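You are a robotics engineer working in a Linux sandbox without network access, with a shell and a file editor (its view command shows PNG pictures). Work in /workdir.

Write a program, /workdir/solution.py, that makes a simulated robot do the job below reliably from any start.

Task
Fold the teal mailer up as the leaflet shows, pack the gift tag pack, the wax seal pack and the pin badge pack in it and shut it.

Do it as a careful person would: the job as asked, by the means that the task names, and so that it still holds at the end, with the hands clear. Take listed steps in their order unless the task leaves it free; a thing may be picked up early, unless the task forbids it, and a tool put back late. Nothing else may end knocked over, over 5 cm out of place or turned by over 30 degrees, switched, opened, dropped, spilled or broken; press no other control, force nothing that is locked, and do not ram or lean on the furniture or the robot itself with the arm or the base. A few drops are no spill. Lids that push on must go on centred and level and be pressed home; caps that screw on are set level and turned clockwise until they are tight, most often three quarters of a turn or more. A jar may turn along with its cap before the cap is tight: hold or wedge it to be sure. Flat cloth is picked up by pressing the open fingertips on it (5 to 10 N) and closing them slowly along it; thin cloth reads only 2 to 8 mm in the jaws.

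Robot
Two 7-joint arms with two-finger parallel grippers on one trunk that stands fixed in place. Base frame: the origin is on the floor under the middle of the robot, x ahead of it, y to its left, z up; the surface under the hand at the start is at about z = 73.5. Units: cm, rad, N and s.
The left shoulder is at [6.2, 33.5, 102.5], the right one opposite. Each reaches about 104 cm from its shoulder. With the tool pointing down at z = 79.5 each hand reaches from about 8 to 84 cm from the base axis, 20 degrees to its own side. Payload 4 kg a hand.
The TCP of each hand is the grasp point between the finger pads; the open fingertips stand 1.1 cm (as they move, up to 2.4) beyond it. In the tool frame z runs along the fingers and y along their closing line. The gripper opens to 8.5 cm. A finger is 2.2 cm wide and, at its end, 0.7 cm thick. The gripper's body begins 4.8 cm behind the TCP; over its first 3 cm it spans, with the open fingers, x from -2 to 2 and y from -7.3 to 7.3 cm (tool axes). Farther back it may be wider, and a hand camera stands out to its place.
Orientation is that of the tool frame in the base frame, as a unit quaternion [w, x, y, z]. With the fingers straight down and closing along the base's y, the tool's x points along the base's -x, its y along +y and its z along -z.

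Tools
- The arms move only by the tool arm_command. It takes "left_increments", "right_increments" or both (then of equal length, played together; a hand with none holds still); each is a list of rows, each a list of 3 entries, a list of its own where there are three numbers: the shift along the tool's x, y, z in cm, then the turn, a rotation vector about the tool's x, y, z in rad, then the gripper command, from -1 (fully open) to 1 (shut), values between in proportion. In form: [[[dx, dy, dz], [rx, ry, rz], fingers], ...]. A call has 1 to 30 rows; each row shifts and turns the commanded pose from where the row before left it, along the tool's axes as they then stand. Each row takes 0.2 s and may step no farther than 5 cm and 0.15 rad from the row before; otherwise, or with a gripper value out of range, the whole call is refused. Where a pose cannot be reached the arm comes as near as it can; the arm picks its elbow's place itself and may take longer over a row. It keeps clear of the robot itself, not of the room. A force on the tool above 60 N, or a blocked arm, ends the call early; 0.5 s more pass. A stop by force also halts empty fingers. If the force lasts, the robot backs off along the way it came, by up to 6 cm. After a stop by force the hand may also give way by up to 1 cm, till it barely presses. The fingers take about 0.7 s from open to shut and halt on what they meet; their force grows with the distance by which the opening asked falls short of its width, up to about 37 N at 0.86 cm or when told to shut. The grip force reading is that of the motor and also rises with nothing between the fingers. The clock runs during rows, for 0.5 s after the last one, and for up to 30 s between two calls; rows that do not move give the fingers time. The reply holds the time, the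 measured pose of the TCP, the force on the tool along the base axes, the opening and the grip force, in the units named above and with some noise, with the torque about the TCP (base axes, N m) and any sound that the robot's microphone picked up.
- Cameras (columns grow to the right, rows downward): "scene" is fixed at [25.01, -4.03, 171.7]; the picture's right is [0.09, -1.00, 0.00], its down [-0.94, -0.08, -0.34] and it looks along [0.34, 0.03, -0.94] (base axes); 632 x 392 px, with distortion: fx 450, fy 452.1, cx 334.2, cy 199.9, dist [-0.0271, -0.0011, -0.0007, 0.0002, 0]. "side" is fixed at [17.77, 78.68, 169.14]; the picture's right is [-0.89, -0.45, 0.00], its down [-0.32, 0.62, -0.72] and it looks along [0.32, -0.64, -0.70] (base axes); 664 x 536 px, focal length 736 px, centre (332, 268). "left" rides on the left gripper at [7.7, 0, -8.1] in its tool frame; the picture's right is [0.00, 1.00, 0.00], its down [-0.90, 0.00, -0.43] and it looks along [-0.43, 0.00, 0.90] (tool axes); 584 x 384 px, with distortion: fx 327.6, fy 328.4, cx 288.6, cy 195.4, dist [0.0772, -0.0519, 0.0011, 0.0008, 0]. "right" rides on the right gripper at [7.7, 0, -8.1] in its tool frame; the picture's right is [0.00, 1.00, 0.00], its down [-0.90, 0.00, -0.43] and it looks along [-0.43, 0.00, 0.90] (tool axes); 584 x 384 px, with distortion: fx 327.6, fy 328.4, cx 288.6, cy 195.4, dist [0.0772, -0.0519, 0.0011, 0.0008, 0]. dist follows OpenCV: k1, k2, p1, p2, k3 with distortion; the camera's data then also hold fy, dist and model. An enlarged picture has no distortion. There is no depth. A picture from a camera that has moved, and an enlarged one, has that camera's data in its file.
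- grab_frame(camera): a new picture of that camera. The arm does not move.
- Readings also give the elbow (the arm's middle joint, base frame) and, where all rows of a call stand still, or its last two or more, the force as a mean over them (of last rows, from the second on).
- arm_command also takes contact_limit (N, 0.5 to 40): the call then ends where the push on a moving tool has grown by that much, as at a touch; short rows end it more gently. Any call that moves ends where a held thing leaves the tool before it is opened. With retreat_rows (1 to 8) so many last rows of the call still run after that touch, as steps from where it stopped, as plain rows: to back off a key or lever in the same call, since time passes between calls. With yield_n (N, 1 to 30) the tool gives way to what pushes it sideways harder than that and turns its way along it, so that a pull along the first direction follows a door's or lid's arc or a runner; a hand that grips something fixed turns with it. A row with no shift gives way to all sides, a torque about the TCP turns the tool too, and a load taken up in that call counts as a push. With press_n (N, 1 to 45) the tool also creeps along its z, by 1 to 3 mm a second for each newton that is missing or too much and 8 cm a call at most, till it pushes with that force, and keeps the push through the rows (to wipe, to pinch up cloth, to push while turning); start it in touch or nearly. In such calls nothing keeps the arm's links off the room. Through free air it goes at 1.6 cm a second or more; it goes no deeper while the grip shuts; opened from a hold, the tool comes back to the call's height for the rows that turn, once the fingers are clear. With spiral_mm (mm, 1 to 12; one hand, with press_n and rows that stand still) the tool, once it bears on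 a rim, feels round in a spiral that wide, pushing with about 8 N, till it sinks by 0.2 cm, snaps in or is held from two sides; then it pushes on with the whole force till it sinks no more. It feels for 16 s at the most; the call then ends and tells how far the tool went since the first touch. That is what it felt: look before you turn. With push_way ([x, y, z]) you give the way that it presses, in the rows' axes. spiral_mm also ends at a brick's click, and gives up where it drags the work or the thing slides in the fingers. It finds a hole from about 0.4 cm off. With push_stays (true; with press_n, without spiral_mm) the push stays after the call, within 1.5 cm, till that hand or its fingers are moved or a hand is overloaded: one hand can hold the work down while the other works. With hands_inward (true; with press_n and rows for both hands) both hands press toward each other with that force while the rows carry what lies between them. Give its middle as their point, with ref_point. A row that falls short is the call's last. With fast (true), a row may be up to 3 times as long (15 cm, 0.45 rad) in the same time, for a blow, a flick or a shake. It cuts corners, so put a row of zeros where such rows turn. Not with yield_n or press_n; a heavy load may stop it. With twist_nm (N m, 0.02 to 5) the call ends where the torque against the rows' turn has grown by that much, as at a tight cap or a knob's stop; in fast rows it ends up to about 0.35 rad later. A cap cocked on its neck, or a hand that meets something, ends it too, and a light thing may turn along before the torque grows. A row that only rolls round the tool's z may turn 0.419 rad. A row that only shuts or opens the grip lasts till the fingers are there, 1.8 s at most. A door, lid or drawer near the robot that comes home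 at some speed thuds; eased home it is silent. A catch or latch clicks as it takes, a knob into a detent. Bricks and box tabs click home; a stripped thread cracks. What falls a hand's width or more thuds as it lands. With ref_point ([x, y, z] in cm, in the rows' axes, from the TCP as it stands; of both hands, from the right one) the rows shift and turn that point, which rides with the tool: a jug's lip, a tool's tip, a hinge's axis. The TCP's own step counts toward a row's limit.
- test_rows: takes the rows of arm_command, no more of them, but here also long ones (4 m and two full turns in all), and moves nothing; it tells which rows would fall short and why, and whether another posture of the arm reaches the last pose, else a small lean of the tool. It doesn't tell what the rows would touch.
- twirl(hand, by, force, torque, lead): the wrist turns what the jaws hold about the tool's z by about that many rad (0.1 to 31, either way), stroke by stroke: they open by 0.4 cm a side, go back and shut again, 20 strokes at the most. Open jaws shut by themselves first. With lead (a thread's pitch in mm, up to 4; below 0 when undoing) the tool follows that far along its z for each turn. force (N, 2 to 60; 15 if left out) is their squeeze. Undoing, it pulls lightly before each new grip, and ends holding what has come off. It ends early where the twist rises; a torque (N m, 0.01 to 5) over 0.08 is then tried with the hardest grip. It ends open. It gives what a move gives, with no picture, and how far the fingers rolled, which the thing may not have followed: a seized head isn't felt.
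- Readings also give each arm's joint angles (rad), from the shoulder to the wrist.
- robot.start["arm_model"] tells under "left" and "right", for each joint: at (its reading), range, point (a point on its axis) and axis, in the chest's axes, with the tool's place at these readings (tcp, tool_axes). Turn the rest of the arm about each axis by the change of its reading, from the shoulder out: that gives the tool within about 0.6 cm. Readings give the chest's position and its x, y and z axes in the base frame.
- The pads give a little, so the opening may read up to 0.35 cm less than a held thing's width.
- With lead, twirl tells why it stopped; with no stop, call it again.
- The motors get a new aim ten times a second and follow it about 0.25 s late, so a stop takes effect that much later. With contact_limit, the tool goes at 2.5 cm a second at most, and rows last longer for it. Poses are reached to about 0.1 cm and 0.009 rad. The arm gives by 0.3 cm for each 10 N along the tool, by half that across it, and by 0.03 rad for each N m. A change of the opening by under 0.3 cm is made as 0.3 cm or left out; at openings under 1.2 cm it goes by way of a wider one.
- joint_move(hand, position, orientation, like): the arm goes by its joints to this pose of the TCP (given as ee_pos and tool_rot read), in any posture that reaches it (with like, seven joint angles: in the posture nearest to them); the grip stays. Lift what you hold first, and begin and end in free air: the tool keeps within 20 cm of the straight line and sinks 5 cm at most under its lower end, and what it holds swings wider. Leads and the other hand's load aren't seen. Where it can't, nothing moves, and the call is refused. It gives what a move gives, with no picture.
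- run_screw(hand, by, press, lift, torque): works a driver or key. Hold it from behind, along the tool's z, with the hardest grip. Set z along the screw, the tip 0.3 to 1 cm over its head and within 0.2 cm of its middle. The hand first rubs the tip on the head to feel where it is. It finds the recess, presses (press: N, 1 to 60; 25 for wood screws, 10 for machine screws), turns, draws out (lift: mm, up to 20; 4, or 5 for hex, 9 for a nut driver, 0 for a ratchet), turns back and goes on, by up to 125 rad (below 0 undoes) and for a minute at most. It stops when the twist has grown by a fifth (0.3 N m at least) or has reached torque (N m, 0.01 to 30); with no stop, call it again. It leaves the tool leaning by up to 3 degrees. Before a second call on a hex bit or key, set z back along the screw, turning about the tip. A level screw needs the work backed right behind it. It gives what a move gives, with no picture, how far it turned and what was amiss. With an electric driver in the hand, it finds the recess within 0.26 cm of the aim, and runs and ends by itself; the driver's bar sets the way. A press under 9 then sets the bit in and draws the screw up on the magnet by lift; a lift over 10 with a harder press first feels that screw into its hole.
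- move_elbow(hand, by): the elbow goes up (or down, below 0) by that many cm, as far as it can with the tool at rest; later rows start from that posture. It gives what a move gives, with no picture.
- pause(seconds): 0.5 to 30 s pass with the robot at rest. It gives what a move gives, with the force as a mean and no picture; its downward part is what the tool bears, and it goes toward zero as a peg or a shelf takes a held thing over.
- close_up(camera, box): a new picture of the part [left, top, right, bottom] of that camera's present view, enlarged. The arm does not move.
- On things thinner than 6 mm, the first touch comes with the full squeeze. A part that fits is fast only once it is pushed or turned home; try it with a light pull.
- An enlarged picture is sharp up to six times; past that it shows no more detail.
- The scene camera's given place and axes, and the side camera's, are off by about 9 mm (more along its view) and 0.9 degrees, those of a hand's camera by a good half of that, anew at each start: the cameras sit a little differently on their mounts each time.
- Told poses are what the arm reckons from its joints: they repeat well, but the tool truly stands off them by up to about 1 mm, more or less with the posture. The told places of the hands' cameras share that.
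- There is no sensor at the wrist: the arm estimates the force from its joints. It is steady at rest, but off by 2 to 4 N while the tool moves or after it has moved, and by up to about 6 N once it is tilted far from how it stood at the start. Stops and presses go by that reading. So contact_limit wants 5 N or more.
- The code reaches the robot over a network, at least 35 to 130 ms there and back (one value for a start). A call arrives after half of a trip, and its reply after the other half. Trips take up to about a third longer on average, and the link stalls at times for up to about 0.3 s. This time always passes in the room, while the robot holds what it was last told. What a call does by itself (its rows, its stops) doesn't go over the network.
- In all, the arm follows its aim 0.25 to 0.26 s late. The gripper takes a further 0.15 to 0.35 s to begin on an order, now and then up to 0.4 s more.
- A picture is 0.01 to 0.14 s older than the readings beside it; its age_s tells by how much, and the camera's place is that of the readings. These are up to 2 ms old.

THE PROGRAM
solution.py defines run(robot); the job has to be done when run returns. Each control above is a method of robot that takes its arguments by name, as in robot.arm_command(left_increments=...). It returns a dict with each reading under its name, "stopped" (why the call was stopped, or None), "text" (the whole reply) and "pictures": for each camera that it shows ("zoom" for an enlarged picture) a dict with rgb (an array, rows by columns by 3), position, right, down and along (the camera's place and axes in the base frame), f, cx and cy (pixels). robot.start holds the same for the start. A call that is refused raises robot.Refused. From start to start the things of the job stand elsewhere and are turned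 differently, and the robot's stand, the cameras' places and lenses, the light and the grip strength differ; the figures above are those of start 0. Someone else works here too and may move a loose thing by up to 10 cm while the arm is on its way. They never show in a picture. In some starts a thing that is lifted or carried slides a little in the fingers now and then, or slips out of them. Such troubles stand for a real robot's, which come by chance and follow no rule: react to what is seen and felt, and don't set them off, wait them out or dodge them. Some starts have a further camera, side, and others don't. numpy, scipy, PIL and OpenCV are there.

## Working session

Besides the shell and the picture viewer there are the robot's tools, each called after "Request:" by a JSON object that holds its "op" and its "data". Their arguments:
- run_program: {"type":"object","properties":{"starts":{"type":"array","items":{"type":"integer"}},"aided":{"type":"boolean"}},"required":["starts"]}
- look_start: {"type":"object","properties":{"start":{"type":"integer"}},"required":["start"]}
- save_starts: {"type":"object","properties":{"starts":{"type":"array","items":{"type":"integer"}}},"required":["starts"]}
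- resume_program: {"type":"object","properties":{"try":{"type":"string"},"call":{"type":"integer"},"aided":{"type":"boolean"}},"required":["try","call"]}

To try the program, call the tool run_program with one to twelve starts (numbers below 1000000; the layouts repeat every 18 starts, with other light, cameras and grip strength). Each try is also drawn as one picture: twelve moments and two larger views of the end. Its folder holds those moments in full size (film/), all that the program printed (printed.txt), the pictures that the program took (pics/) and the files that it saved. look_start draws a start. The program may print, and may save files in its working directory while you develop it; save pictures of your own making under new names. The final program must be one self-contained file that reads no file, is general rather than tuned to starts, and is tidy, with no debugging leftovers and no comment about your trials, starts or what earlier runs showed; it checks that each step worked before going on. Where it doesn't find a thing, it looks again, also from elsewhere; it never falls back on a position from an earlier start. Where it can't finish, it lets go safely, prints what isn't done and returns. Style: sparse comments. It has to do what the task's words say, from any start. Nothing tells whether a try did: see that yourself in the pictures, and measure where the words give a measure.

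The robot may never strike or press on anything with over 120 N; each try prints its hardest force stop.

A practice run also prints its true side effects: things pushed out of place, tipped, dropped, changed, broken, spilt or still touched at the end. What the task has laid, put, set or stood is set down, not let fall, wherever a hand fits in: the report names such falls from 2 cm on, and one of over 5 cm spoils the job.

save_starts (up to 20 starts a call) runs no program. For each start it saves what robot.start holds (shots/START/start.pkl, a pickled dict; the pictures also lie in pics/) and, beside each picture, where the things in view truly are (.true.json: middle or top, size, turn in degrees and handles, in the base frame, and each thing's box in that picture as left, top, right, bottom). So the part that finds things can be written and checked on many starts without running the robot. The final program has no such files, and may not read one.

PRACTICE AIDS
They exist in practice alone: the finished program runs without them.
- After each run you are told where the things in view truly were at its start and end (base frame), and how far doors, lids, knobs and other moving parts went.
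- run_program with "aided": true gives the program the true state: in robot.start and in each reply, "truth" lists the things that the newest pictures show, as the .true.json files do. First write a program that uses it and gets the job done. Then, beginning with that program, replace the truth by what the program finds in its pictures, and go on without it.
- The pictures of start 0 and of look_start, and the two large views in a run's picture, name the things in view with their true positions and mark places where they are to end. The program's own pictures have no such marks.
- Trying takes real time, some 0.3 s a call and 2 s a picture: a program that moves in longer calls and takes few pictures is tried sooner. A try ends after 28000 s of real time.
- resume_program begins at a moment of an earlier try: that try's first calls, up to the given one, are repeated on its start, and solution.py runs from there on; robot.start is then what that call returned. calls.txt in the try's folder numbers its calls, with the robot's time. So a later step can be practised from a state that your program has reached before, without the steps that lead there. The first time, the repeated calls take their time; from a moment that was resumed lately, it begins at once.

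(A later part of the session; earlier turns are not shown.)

```bash
cd /workdir; cat dev/core.py dev/dbg.py dev/f1.py
```

```text
import re

import numpy as np
import cv2
from scipy.spatial.transform import Rotation

A = np.array
LEFT, RIGHT = 1, -1
HAND = {LEFT: 'left', RIGHT: 'right'}
EX, EY, EZ = np.eye(3)


def sin(deg):
    return np.sin(np.radians(deg))


def cos(deg):
    return np.cos(np.radians(deg))


def unit(v):
    return A(v, float) / np.linalg.norm(v)


def turn(axis, deg):
    return Rotation.from_rotvec(np.radians(deg) * A(axis, float)).as_matrix()


def rotvec(M):
    return Rotation.from_matrix(M).as_rotvec()


def aim(back, camera):
    """Tool frame with the wrist toward `back` and the hand camera toward `camera`."""
    z = -unit(back)
    x = unit(camera - z * (z @ camera))
    return np.c_[x, np.cross(z, x), z]


def lean(side=0, forward=0, camera=-EX):
    """Tool pointing down, its wrist leaning to +y by `side` and to -x by `forward` degrees."""
    return aim([-sin(forward), sin(side) * cos(forward), cos(side) * cos(forward)], A(camera, float))


def tip_length(width):
    """How far the fingertips stand beyond the TCP."""
    return np.sqrt(5.75 ** 2 - (width / 2 - 0.55) ** 2) - 3.3


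class Frame:
    """A place and heading on the table; hand poses are given in it by the fingertips' middle."""

    def __init__(self, origin, yaw=0.0):
        self.o, self.yaw, self.M = A(origin, float), yaw, turn(EZ, yaw)

    def point(self, p):
        return self.o + A(p, float) @ self.M.T

    def local(self, p):
        return (A(p, float) - self.o) @ self.M

    def __call__(self, tip, M, width=0.0):
        M = self.M @ M
        return self.point(tip) - M[:, 2] * tip_length(width), M, width


class Trouble(Exception):
    pass


class Hands:
    """Moves both hands through lists of (position, frame, opening)."""

    def __init__(self, robot):
        self.robot, self.last = robot, robot.start
        self.clicks = 0
        self.loaded = set()  # hands whose commanded pose lies deeper than the measured one
        self.cmd = {s: self.pose(s) + (8.5 if self.width(s) > 8 else self.width(s),) for s in HAND}

    def pose(self, s):
        w, x, y, z = self.last[HAND[s] + '_tool_rot']
        return A(self.last[HAND[s] + '_ee_pos'], float), Rotation.from_quat([x, y, z, w]).as_matrix()

    def width(self, s):
        return self.last[HAND[s] + '_width']

    def force(self, s):
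        return A(self.last[HAND[s] + '_force'], float)

    def tip(self, s):
        p, M = self.pose(s)
        return p + M[:, 2] * tip_length(self.width(s))

    def off(self, s, goal):
        p, M = self.pose(s)
        return np.linalg.norm(p - goal[0]), np.degrees(np.linalg.norm(rotvec(M.T @ goal[1])))

    def steps(self, paths, speed):
        """Cuts the paths into rows; the hands pass their n-th waypoints together."""
        rows, at = {s: [] for s in paths}, {s: self.cmd[s] for s in paths}
        for i in range(max(map(len, paths.values()))):
            to = {s: path[min(i, len(path) - 1)] for s, path in paths.items()}
            spin = {s: rotvec(at[s][1].T @ to[s][1]) for s in paths}
            n = max(max(np.linalg.norm(to[s][0] - at[s][0]) / speed, np.linalg.norm(spin[s]) / 0.14,
                        abs(to[s][2] - at[s][2]) / 2.2) for s in paths)
            n = max(1, int(np.ceil(n - 1e-3)))
            for s in paths:
                (p, M, w), (q, _, v) = at[s], to[s]
                rows[s] += [(p + (q - p) * f, M @ Rotation.from_rotvec(spin[s] * f).as_matrix(), w + (v - w) * f)
                            for f in np.arange(1, n + 1) / n]
            at = to
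        return rows

    def go(self, paths, speed=3.0, carrying=False, **options):
        """Runs the paths. Returns None, or why they weren't followed to the end."""
        rows = self.steps(paths, speed)
        while any(rows.values()):
            call = {}
            for s in rows:
                call[HAND[s] + '_increments'] = out = []
                for q, N, w in rows[s][:30]:
                    p, M, _ = self.cmd[s]
                    out.append([(M.T @ (q - p)).tolist(), rotvec(M.T @ N).tolist(),
                                float(np.clip(1 - w / 4.25, -1, 1))])
                    self.cmd[s] = q, N, w
            self.last = self.robot.arm_command(**call, **options)
            self.clicks += str(self.last.get('heard')).count('click')
            why = self.last['stopped']
            row = re.search(r'stopped in row (\d+)', self.last['text']) if why else None
            done = int(row.group(1)) if row else len(out)
            if 'out of reach' in self.last['text']:
                why = why or 'out of reach'
            for s in rows:
                if why or 'press_n' in options or (s in self.loaded and np.linalg.norm(self.force(s)) < 8):
                    self.cmd[s] = self.pose(s) + (rows[s][min(done, len(out)) - 1][2],)
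                    (self.loaded.add if 'press_n' in options else self.loaded.discard)(s)
            if why and (carrying or 'left the tool' not in why):
                return why
            rows = {s: rows[s][done:] or (rows[s][-1:] if why else []) for s in rows}
            if why:
                rows = self.steps(rows, 4.9)

    def here(self, s, shift=(0, 0, 0), width=None):
        p, M, w = self.cmd[s]
        return p + shift, M, w if width is None else width

    def travel(self, s, pose, like):
        x, y, z, w = Rotation.from_matrix(pose[1]).as_quat()
        self.last = self.robot.joint_move(hand=HAND[s], position=pose[0].tolist(), orientation=[w, x, y, z], like=like)
        self.cmd[s] = self.pose(s) + (self.cmd[s][2],)
import builtins, pickle
np.set_printoptions(precision=2, suppress=True, linewidth=200)
REAL = 'SIM' not in globals()
if REAL:
    _log = open('log.txt', 'w')
    def print(*a, **k):
        builtins.print(*a, **k, file=_log); _log.flush()
class Tap:
    def __init__(s, r):
        s.r = r; s.start = r.start; s.Refused = r.Refused; s.th = {}; s.n = 0; s.take(r.start); s.all = open('calls_full.txt', 'w')
    def take(s, r):
        s.now = {t['name'].replace('teal mailer ', ''): t for t in r.get('truth', [])}; s.th.update(s.now)
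    def __getattr__(s, k):
        def f(**a):
            r = getattr(s.r, k)(**a); s.take(r); s.n += 1
            if REAL:
                s.all.write(f"#{s.n} {k} {r['text']}\n"); s.all.flush()
                extra = [l for l in r['text'].split('\n') if l.strip() and l.split(':')[0] not in r and not l.startswith(('picture', 'truth'))]
                if extra and k not in ('grab_frame', 'close_up', 'test_rows'): print(f'  #{s.n}', ' '.join(extra)[:260])
            elif r.get('text'): print('  ', r['text'])
            return r
        return f
def short(k): return ''.join(w[0] for w in k.split()) if ' ' in k else k
def show(H, tag, hs=()):
    R = H.robot; m = R.now.get('teal mailer')
    o = f"{tag} #{R.n} t={H.last['t']} " + (f"box {m['centre']} {(m['yaw']+270)%360-180:.0f} t{m['tilt']:.0f} " if m else '')
    o += ' '.join(f"{short(k)}={t['now']:.0f}" for k, t in sorted(R.now.items()) if 'now' in t and abs(t['now']) > 1.5)
    for s in hs:
        e = H.off(s, H.cmd[s]); o += f" |{HAND[s][0]} e{e[0]:.2f},{e[1]:.1f} F{H.force(s).round(0)} w{H.width(s)}"
        if REAL: o += f" q{A(H.last[HAND[s]+'_joint angles'])}"
    print(o)
def truebox(R):
    m = R.th['teal mailer']; return Frame([*m['centre'][:2], 73.5], (m['yaw'] + 270) % 360 - 180)
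def snap(R, cam, name=None):
    p = R.grab_frame(camera=cam)['pictures'][cam]
    if name and REAL:
        cv2.imwrite(name + '.png', p['rgb'][..., ::-1]); pickle.dump((p, R.now), open(name + '.pkl', 'wb'))
    return p
BACK, FRONT = 1, -1
HALF_X, HALF_Y, EAR_Y = 5.9, 9.33, 9.0


def flank(s, deg):
    return lean(s * deg, 0, [0, -s, 1])


def on_wall(k, angle, h, y, out=0.0):
    """The point `h` up the front or back wall and `out` off its outer face."""
    return A([k * (HALF_X + h * cos(angle) + out * sin(angle)), y, 0.15 + h * sin(angle) - out * cos(angle)])


def press(H, s, force, way=-EZ, rows=3, stay=True):
    H.go({s: [H.here(s)] * rows}, press_n=force, push_stays=stay, push_way=(H.cmd[s][1].T @ unit(way)).tolist())


def crease(H, s, way):
    press(H, s, 45, way, 15, False); show(H, 'hard', HAND)
    press(H, s, 5, way, 7, False); show(H, 'eased', [s])


def rise(H, *hands):
    H.go({s: [H.here(s, [0, 0, 4])] for s in hands}, 4)


def hold_side(H, B, s, tilt=0):
    M = flank(s, 40)
    path = [B([HALF_X + 3.75 - 9.05 * cos(a), s * 17.6, 9.05 * sin(a) + 1.0], M, 7.5) for a in np.linspace(tilt + 12, 0, 4)]
    H.go({s: path})
    press(H, s, 35)


def ramp(B, y, edge, up):
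    """Pose of a shut hand that carries a card's edge `up` above its fingertips."""
    M = lean(0, 25)
    return B(A([edge[0], y, edge[2]]) + M @ A([1.1, 0, up]), M)


def under_front(B, y):
    """The way down past the overhanging front edge."""
    return [ramp(B, y, [-18.5, 0, 11], 3.0), ramp(B, y, [-14.7, 0, 3], 3.0), ramp(B, y, [-13.2, 0, -1.2], 3.0)]


def lift_base(H, B):
    M = flank(LEFT, 55)
    way = under_front(B, 0)
    H.go({LEFT: [B([8, 10, 18], lean(20, 0, [-.5, -1, 0])), B([11, 6.5, 10], M)], RIGHT: [ramp(B, -3, [-14, 0, 16], 3.0)]}, 4.5)
    H.go({LEFT: [B([11, 6.5, 3], M), B([11, 6.5, 1.2], M)]}, 4)
    press(H, LEFT, 25)
    arc = [ramp(B, 1, [HALF_X - (18.5 - b * b / 7000) * cos(b), 0, 18.3 * sin(b)], 3.0) for b in range(0, 89, 8)]
    H.go({RIGHT: way[1:] + arc}); show(H, 'up', HAND)
    H.go({RIGHT: arc[-2:3:-2] + [ramp(B, -2, [-15, 0, 11], 3.0), ramp(B, -6, [-14, 0, 20], 3.0)]}, 4); show(H, 'down', HAND)
    rise(H, LEFT)
    H.go({LEFT: [B([12, 14, 8], M), B([15, 21, 7], flank(LEFT, 66))],
          RIGHT: [B([-6, -16, 18], lean(-20, 0, [-.3, 1, 0]), 3), B([1.6, -17.6, 11], flank(RIGHT, 40), 7.5)]}, 4.5); show(H, 'air', HAND)


def back_wall(H, B):
    def at(angle, h, y, out, tilt, yaw):
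        return B(on_wall(BACK, angle, h, y, out), turn(EZ, -yaw) @ flank(LEFT, tilt))

    under = [at(28, 11, 19, 2.8, 66, 0), at(28, 11, 11.5, 2.8, 66, 0), at(42, 10, 10.5, 2, 68, 8), at(55, 8.2, 8.8, 1.5, 70, 16)]
    over = [at(70, 6.2, 7.6, 1.2, 70, 28), at(85, 5.6, 7.3, 1, 68, 36), at(100, 5.4, 7, 1, 60, 34), at(116, 5.5, 6.3, 1, 50, 24),
            at(130, 5.6, 5.4, 1.1, 41, 12), at(142, 5.7, 4.8, 1.1, 34, 0)]
    H.go({LEFT: under + over}); show(H, 'over', HAND)
    crease(H, LEFT, B.M @ [-0.2, 0, -1])
    H.go({LEFT: over[::-1] + [at(62, 6, 9, 2.5, 58, 14), at(62, 6.5, 18, 3, 58, 0)]}); show(H, 'rest', HAND)


def front_wall(H, B, s):
    y = -s * 4
    arc = [ramp(B, y, on_wall(FRONT, a, 6.7, 0, 0.15), 3.0) for a in (0, 15, 30, 45, 60)]
    arc += [ramp(B, y, on_wall(FRONT, a, h, 0, 0.15), 0) for a, h in ((75, 4.2), (90, 4.4), (105, 4.6), (122, 4.9), (138, 5.3))]
    H.go({s: [B([0, s * 19, 13], flank(s, 35)), B([-10, s * 10, 14], lean(s * 15, 15, [-.8, -s, 0])), ramp(B, y, [-15, 0, 7], 3.0)]}, 4.5)
    H.go({s: under_front(B, y)[1:] + arc}); show(H, 'over', HAND)
    crease(H, s, B.M @ [0.15, 0, -1])
    H.go({s: arc[:4:-1] + [ramp(B, y, [-11, 0, 5], 0), ramp(B, y, [-12, 0, 10], 0)]}); show(H, 'rest', HAND)


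def flap_poses(B, s, k, hinge, M):
    """Poses for folding a flap that is hinged upright at `hinge` toward the box's middle.

    The working fingertip stands `u` inside the flap's wall and `v` beyond the hinge;
    the other finger keeps `gap` outside the wall."""
    across = M[:, 1] * np.sign(M[0, 1]) * k

    def at(u, v, gap=None):
        tip = A(hinge) + [-k * u, s * (v + 1.1 * abs(M[1, 0])), 0]
        width = 1.3 if gap is None else (u + 0.15 + gap) * abs(across[0]) + max(-v, 0) * abs(across[1])
        return B(tip + across * width / 2, M, width)

    fold = [at(3.3 * sin(a) - 0.3, 3.3 * cos(a), 2.0) for a in (15, 40, 65, 90, 112)]
    fold += [at(2.6, -2.6, 1.5), at(1.9, -3.5, 0.5)] + [at(0.65, -3.5, 0.1)] * 3
    away = [at(2.8, -3.5, 1.5)] * 2 + [at(4.0, -1, 2.0), at(4.4, 2.5, 2.0)]
    return at, fold, away


def ear(H, B, s, k):
    if k == BACK:
        M = turn(EZ, s * 16) @ flank(s, 66)
        at, fold, away = flap_poses(B, s, k, [6.2, s * EAR_Y, 3.0], M)
        start = [at(-7, 7), at(-7, 1), at(-5.5, 1.2), at(-2.4, 2.8)]
    else:
        M = flank(s, 25)
        at, fold, away = flap_poses(B, s, k, [-6.15, s * EAR_Y, 2.4], M)
        start = [at(-4.6, -4), at(-4.4, -1.5), at(-3.9, 0.8), at(-2.4, 2.6)]
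    H.go({s: [(start[0][0] + [0, 0, 6], M, 1.3)]}, 4.5)
    H.go({s: start + fold}); show(H, 'pinched', HAND)
    H.go({s: away + [(away[-1][0] + B.M @ [0, s * 3, 6], M, 5)]}); show(H, 'ear', HAND)
```

```bash
cd /workdir; cat dev/f2.py dev/f3.py
```

```text
def between(B, C, f):
    return Frame(B.o + f * (C.o - B.o), B.yaw + f * (C.yaw - B.yaw))


def drag(H, B, C):
    """Moves the mailer from B to C under the fingertips of both hands."""
    push = dict(press_n=12, push_way=(H.cmd[LEFT][1].T @ -EZ).tolist())
    H.go({s: [H.here(s)] * 4 for s in HAND}, **push)
    spots = {s: B.local(H.tip(s)) for s in HAND}
    frames = [between(B, C, f) for f in (.25, .5, .75, 1, 1, 1)]
    H.go({s: [H.here(s, F.point(spots[s]) - B.point(spots[s])) for F in frames] for s in HAND}, 1.2, **push)


def front_grip(B, s, width=0.0, back=0.0):
    M = flank(s, 30)
    return B(A([-HALF_X, s * 3.8, 3.0]) - M[:, 2] * back, M, width)


def curl_side(H, B, s, edge):
    """Swings the side flap out over the table's edge, picks it up there and bends it over."""
    C = Frame([edge + 4.5, *B.o[1:]], s * 11)
    M = flank(s, 42)

    def at(f, x, y, z):
        F = between(B, C, f)
        N = turn(EZ, B.yaw - F.yaw) @ M
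        return F(A([x, s * y, z]) - N[:, 0] * 1.1, N)

    def arc(f, x, angle, r):
        return at(f, x, HALF_Y + r * cos(angle), r * sin(angle))

    H.go({s: [at(f, -4.5, 27.5, 7) for f in (0.5, 1)], -s: [front_grip(between(B, C, f), -s) for f in (0.5, 1)]}, 2.5)
    H.go({s: [at(1, -4.5, 24, 0.5), at(1, -4.5, 21.4, -2.3), at(1, -4.5, 20.8, -2.2)]}); show(H, 'below', HAND)
    way = [(1, -4.5, 5, 11.5), (1, -4.3, 20, 11.2), (0.7, -3.8, 35, 10.9), (0.3, -3, 50, 10.7), (0, -2.2, 65, 10.5),
           (0, -1.4, 80, 10.3), (0, -0.7, 95, 10.1)]
    over = [at(0, 0, 5.8, 8.8), at(0, 0, 4.9, 7.8)]
    H.go({s: [arc(*w) for w in way] + over, -s: [front_grip(between(B, C, w[0]), -s) for w in way]}); show(H, 'curled', HAND)
    H.go({s: [at(0, 0, 6.5, 10), at(0, 0, 11, 12)]})


def inner(B, s, y, z, tilt, width):
    """Pose that straddles a side wall, given by the fingertip inside the box."""
    M = lean(s * tilt, 12)
    return B(A([0, s * y, z]) + M[:, 1] * s * width / 2, M, width)


def roll_side(H, B, s):
    """Raises the outer wall and rolls the inner wall over the ears."""
    def both(a, b):
        d = A(a) - b
        return inner(B, s, *a, np.degrees(np.arctan2(d[1], -d[0])), np.hypot(*d))

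    H.go({s: [B([0, s * 24, 10], lean(s * 35, 0, [-1, -s * .8, 0]), 3), inner(B, s, 19, 8.2, 44, 8.4)]}, 4)
    H.go({s: [inner(B, s, *w, 8.4) for w in ((14.5, 8.2, 44), (11.5, 8.6, 38), (9.4, 8.2, 30))]}); show(H, 'up', HAND)
    for a, b in (((8, 7.8), (12.7, 4.6)), ((6.4, 7.6), (10.9, 4.5)), ((5.2, 7.2), (9.65, 4.2)), ((5.1, 5.8), (9.55, 3.6))):
        H.go({s: [both(a, b)] * 2}, 1.5); show(H, str(a), [s])


def lid_grip(B, s, angle=90, width=0.0, back=0.0, down=0.0, lid=82):
    """Pose that takes the lid across its wing while the back wall stands at `angle`."""
    M = turn(EY, 90 - lid) @ flank(s, 60)
    return B(on_wall(BACK, angle, 6.3, s * 6.0) + [7.3 * cos(lid), 0, 7.3 * sin(lid) - down] - M[:, 2] * back, M, width)


def hold_lid(H, B, s, wall=91, lid=82):
    """Takes the lid, bears down on it and sets the back wall upright."""
    H.go({s: [lid_grip(B, s, 82, 7, 12)]}, 4)
    H.go({s: [lid_grip(B, s, 82, 7)] + [lid_grip(B, s, 82)] * 3}); show(H, 'lid held', [s])
    H.go({s: [lid_grip(B, s, 82, down=0.7)] * 2 + [lid_grip(B, s, wall, down=0.7, lid=lid)] * 2}); show(H, 'upright', [s])


def free_lid(H, B, s):
    H.go({s: [lid_grip(B, s, 88, down=0.2)] + [lid_grip(B, s, 88, 5)] * 3 + [lid_grip(B, s, 88, 5, 11)]})


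def lock_side(H, B, s):
    """Pushes the inner wall out and down till its two tabs have clicked into the slots."""
    before = H.clicks
    for w in ((5.5, 4.0, 8, 4.1), (6.1, 2.3, -3, 3.7), (7.0, 2.25, -8, 3.05), (7.8, 2.3, -8, 2.25), (8.3, 2.35, -8, 1.7)):
        H.go({s: [inner(B, s, *w)] * 2}); show(H, str(w), [s])
    for z in (2.4, 1.3, 2.6, 1.2, 2.6, 1.1):
        if H.clicks < before + 2:
            H.go({s: [inner(B, s, 8.6, z, -8, 1.26)] * 2}, 0.6); show(H, f'z{z} {H.clicks}', [s])
    H.go({s: [inner(B, s, 6.6, 2.0, 0, 5)] * 3 + [inner(B, s, 6, 9, 0, 8)]}); show(H, 'open', HAND)
    return H.clicks >= before + 2


LID = A([6.2, 0, 6.46])
LID_LENGTH, WING_Y = 11.29, 8.2


def tuck(H, B, s):
    M = flank(s, 60)

    def at(angle, out):
        return B(LID + [out * cos(angle) - 3.8 * sin(angle), s * 4, LID_LENGTH + 3.8 * cos(angle) + out * sin(angle)], M)

    H.go({s: [B([5, s * 19, 21], M), B([11, s * 13, 21], M), at(0, 4)]}, 4)
    arc = [at(a, 1.0) for a in (0, 25, 50, 75, 100)]
    H.go({s: arc + arc[-1:]}); show(H, 'tuck', HAND)
    H.go({s: [at(75, 1.2), at(50, 2.0), B([5, s * 12, 24], M)]})


def wing(H, B, s):
    """Folds the wing flat onto the lid and keeps hold of both."""
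    M = flank(s, 60)
    at, fold, away = flap_poses(B, s, BACK, LID + [0, s * WING_Y, 5.6], M)
    H.go({s: [at(-1, 11), at(-5, 9), at(-5, 3), at(-2.4, 3.2)]}, 4)
    H.go({s: fold}); show(H, 'wing', HAND)
    return [at(2.6, -3.5, 0.3)] * 2 + [at(3.8, -1.5, 0.3), at(4.2, 1, 0.3), at(4.2, 3, 1.5), at(4.2, 9, 2.0)]


def backstop(H, B, s):
    M = lean(s * 38, -20)
    H.go({s: [B([9, s * 20, 13], lean(s * 45, -10, [-1, -s, 0])), B([12, s * 13, 9], M), B([11, s * 5, 5.5], M), B([7.9, s * 5, 5.2], M)]}, 4)


def shut(H, B, s):
    """Takes the lid's front corner between two fingers and steers the tuck flap in."""
    def corner(lid):
        return A([6.9, -s * 4, 6.43]) + LID_LENGTH * A([-cos(lid), 0, sin(lid)])

    def by_rear(tip, forward, width):
        return B(tip - A([cos(forward), 0, sin(forward)]) * width / 2, lean(0, forward, -s * EY), width)

    def straddle(lid, fold, r, forward, slack=0.0):
        a = lid - fold
        front = A([-r * cos(a) + 0.15 * sin(a), 0, r * sin(a) + 0.15 * cos(a)])
        gap = min(8.4, (0.15 - front @ [sin(lid), 0, cos(lid)]) / sin(lid + forward) + slack)
        return by_rear(corner(lid) + front + A([cos(forward), 0, sin(forward)]) * gap, forward, gap)

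    def on_lid(lid, forward):
        return by_rear(corner(lid) + [3.2 * cos(lid), 0, 0.15 - 3.2 * sin(lid)], forward, 4.6)

    first = straddle(92, 48, 4.2, 0, 5)
    H.go({s: [(first[0] + [0, s * 10, 5], lean(s * 25, 0, -s * EY), 8.4), (first[0] + [0, 0, 3], *first[1:])]}, 4)
    for w in ((92, 52, 4.2, 0, 5), (82, 70, 4.2, 0, 4), (69, 86, 4.2, 5, 2.5), (56, 100, 4, 14, 1.0), (44, 111, 3.7, 22, 0.2), (33, 116, 3.4, 25), (23, 113, 3.1, 25)):
        H.go({s: [straddle(*w)] * 2}, 2); show(H, str(w[:2]), [s])
    H.go({s: [on_lid(19, 10), on_lid(13, -6), on_lid(4, -10)]}, 1.5); show(H, 'down', [s])
    press(H, s, 10, rows=6, stay=False); show(H, 'pressed', [s])
    H.go({s: [H.here(s, [0, 0, 4]), H.here(s, [0, s * 3, 12])]}, 2); show(H, 'free', [s])
```

```bash
cd /workdir; cat dev/e.py dev/e2.py dev/e3.py
```

```text
POSTURE = {LEFT: [0, 0.5, -0.6, 1.4, 0.3, 1.3, 2.5], RIGHT: [-0.4, 0.6, -1.0, 1.45, 0.45, 1.4, 2.5]}
def hinge_frame(R, name=None):
    if name:
        for c in ('left', 'right'): snap(R, c, f'{name}_{c}')
    snap(R,'scene',name and name+'_scene'); t=R.th; yaw=truebox(R).yaw
    if t['teal mailer']['tilt'] < 5: return truebox(R)
    p=A(t['back wall']['pivot'])
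    return Frame([p[0]-5.9*cos(yaw),p[1]-5.9*sin(yaw),73.5],yaw)
def fix(R,n,a):
    if not REAL: s=R.r; s.m.qpos_spring[s.m.joint(n).qposadr[0]]=np.radians(a); s.peak[s.J.index(n)]=np.radians(a/.58+14.5); s.tick(20)
def drag0(H, B, C):
    W = Frame([0, 0, 0]); M = lean()
    def at(f, s, z): return W(Frame(B.o + f * (C.o - B.o), B.yaw + f * (C.yaw - B.yaw)).point([2, s * 13, z]), M)
    H.go({s: [at(0, s, 5), at(0, s, 0.5)] for s in HAND}, 4)
    drag(H, B, C)
    H.go({s: [H.here(s, [0, 0, 3]), H.here(s, [0, s * 4, 14])] for s in HAND}, 4)
def run(robot):
    R = Tap(robot); H = Hands(R); B = truebox(R); W = Frame([0, 0, 0])
    if REAL:
        for s in HAND: H.travel(s, W([48, s * 26, 102], lean(), 8.5), POSTURE[s])
    show(H, 'ready', HAND); snap(R, 'scene', 'ready_scene')
    C = Frame([49.3, -5, 73.5]) if B.o[0] > 47 else Frame([43.8, -1.5, 73.5])
    for i in range(3):
        if np.linalg.norm(B.o - C.o) < .5 and abs(B.yaw) < 2: break
        drag0(H, B, C); B = hinge_frame(R, 'dragged'); B = truebox(R); show(H, 'flat')
    lift_base(H, B); B=hinge_frame(R, 'lifted'); show(H, 'lifted'); hold_side(H,B,RIGHT,27); B=hinge_frame(R); show(H,'held',HAND)
    back_wall(H, B); fix(R,'back wall',83); B=hinge_frame(R, 'back'); show(H, 'back')
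    front_wall(H,B,LEFT); fix(R,'front wall',83); B=hinge_frame(R, 'front'); show(H, 'front')
    H.go({LEFT:[B([-11,8,13],lean(15,10,[-1,-1,0]))]},4.5)
    ear(H,B,LEFT,FRONT); B=hinge_frame(R, 'lf'); show(H, 'lf')
    H.go({LEFT:[B([6,21,10],flank(LEFT,55),3)]},4.5)
    ear(H,B,LEFT,BACK); B=hinge_frame(R, 'lb'); show(H, 'lb')
    H.go({LEFT:[B([0,17.6,6],flank(LEFT,40),7.5)]},4); hold_side(H,B,LEFT)
    rise(H,RIGHT); H.go({RIGHT:[B([8,-20,9],flank(RIGHT,60),3)]},4)
    ear(H,B,RIGHT,BACK); B=hinge_frame(R, 'rb'); show(H, 'rb')
    H.go({RIGHT:[B([-6,-20,10],flank(RIGHT,45),3)]},4.5)
    ear(H,B,RIGHT,FRONT); B=hinge_frame(R, 'rf'); show(H, 'rf')
    sides(R, H, C.o[0] - 8.3)
def finish_side(R, H, B, s):
    leave = [front_grip(B, -s, 3)] * 3 + [front_grip(B, -s, 3, 7), B([-3, -s * 19, 18], flank(-s, 50), 5)]
    if s == RIGHT:
        H.go({-s: leave, s: [B([0, s * 23, 12], flank(s, 42))]}, 4); hold_lid(H, B, -s)
    else: H.go({s: [B([0, s * 23, 12], flank(s, 42))]}, 4)
    roll_side(H, B, s); lock_side(H, B, s)
    if s == RIGHT: free_lid(H, B, -s)
    else: H.go({-s: leave}, 4)
    B = hinge_frame(R, f'locked{s}'); show(H, 'locked'); return B
def one_side(R, H, B, s, edge):
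    H.go({-s: [B([-3, -s * 11, 13], flank(-s, 25), 4), front_grip(B, -s, 5, 7), front_grip(B, -s, 5)] + [front_grip(B, -s)] * 3}); show(H, 'gripped', HAND)
    curl_side(H, B, s, edge); hinge_frame(R, f'curled{s}'); show(H, 'curled')
    return finish_side(R, H, B, s)
def sides(R, H, edge):
    B = hinge_frame(R)
    H.loaded.add(LEFT); rise(H, LEFT); H.go({LEFT: [B([-2, 16, 13], flank(LEFT, 35), 5)], RIGHT: [B([-3, -24, 10], flank(RIGHT, 42))]}, 4)
    for s in (RIGHT, LEFT): B = one_side(R, H, B, s, edge)
    return B
def shoulder(s): return A([6.2, s * 33.5, 73.5])
def rake(H, s, P, size):
    d = P.o - shoulder(s); r = np.linalg.norm(d); F = Frame(P.o, np.degrees(np.arctan2(d[1], d[0])))
    depth = (size[0] * abs(cos(P.yaw - F.yaw)) + size[1] * abs(sin(P.yaw - F.yaw))) / 2
    M = lean(0, max(12, np.degrees(np.arcsin((r + depth + 2.5 - 69) / 33))))
    H.go({s: [F([-12, 0, 14], M, 3), F([0, 0, 6], M, 3), F([depth + 2.5, 0, 3], M, 3), F([depth + 2.5, 0, 0.5], M, 3)]}, 4)
    H.go({s: [F([depth + 1.1 + 64 - r, 0, 0.5], M, 3)]}, 1.5)
    H.go({s: [F([depth + 2 + 64 - r, 0, 0.5], M, 3), F([depth + 2 + 64 - r, 0, 5], M, 3), F([64 - r, 0, 14], lean(), 6)]}, 4); show(H, 'raked', [s])
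def packs(R, H, B):
    H.go({RIGHT: [B([0, -24, 22], lean(-25, 0, [-1, 1, 0]), 7), B([-2, -26, 24], lean(), 7)],
          LEFT: [B([-3, 14, 16], lean(0, 10), 7), B([-2, 26, 24], lean(), 7)]}, 4)
    for n, name in enumerate(('gift tag pack', 'pin badge pack', 'wax seal pack')):
        for _ in range(3):
            snap(R, 'scene'); t = R.th[name]; w = t['size'][1]; s = LEFT if t['centre'][1] > B.o[1] else RIGHT
            P = Frame([*t['centre'][:2], 73.5], s * ((s * t['yaw'] + 35) % 180 - 35)); M = lean()
            if np.linalg.norm(P.o - shoulder(s)) < 68: break
            H.go({s: [B([8, s * 26, 26], M, 3), Frame(P.o)([-10, 0, 26], lean(0, 15), 3)]}, 4.5); snap(R, HAND[s], f'far{n}')
            rake(H, s, P, t['size']); snap(R, HAND[s])
        H.go({s: [P([0, 0, 20], M, w + 2.4), P([0, 0, 12], M, w + 2.4)]}, 4.5); snap(R, HAND[s], f'over{n}')
        H.go({s: [P([0, 0, 1], M, w + 2.4)] + [P([0, 0, 0.35], M, w - 0.4)] * 4 + [P([0, 0, 3], M, w - 0.4)]}, 3, True); show(H, name, [s])
        print('grip', H.last[HAND[s] + '_gripper_force'])
        z = 0.3 + 1.6 * n + 0.35
        p = B.local(P.o); y = s * max(24, abs(p[1])); F = Frame(B.point([p[0], y, 0]), P.yaw)
        H.go({s: [F([0, 0, 3], M, w - 0.4), B([-3, y, 3], M, w - 0.4), B([-3, s * 17, 8], M, w - 0.4), B([-3, 0, 8], M, w - 0.4), B([0, 0, 8], M, w - 0.4)]}, 4, True); snap(R, HAND[s], f'held{n}')
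        H.go({s: [B([0.2, 0, z + 1], M, w - 0.4)]}, 3, True)
        print(H.go({s: [B([0.2, 0, z - 0.3], M, w - 0.4)]}, 0.3, True, contact_limit=6)); show(H, 'set', [s])
        H.go({s: [H.here(s, [0, 0, 0], w + 1.5)] * 3 + [B([0, 0, 9], M, w + 1.5), B([-3, s * 4, 15], M, w + 1.5)]}, 4); snap(R, HAND[s], f'packed{n}')
        H.go({s: [B([-3, s * 22, 22], M, 7)]}, 4); print(R.th[name])
def lids(R, H, B):
    H.go({RIGHT: [B([-2, -22, 18], flank(RIGHT, 45))], LEFT: [B([0, 22, 18], lean(30, 0, [-1, -1, 0]), 4)]}, 4)
    hold_lid(H, B, LEFT, 87, 90)
    tuck(H, B, RIGHT); hinge_frame(R, 'tuck'); show(H, 'tuck rest')
    right = wing(H, B, RIGHT)
    H.go({LEFT: [lid_grip(B, LEFT, 87, 4, lid=90)] * 3 + [lid_grip(B, LEFT, 87, 4, 11, lid=90)]})
    left = wing(H, B, LEFT)
    H.go({LEFT: left, RIGHT: right}); hinge_frame(R, 'wings'); show(H, 'wings', HAND)
def closing(R, H):
    B = truebox(R); backstop(H, B, LEFT); show(H, 'backstop', HAND); shut(H, B, RIGHT); H.go({LEFT: [H.here(LEFT, [3, 2, 2]), H.here(LEFT, [3, 12, 12])]}); hinge_frame(R, 'shut'); show(H, 'end')
def run(robot):
    R = Tap(robot); H = Hands(R); B = hinge_frame(R)
    B = finish_side(R, H, B, RIGHT)
    if R.th['right outer wall']['now'] < 80: return
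    B = one_side(R, H, B, LEFT, 41)
    if R.th['left outer wall']['now'] < 80: return
    packs(R, H, B); lids(R, H, hinge_frame(R)); closing(R, H)
```

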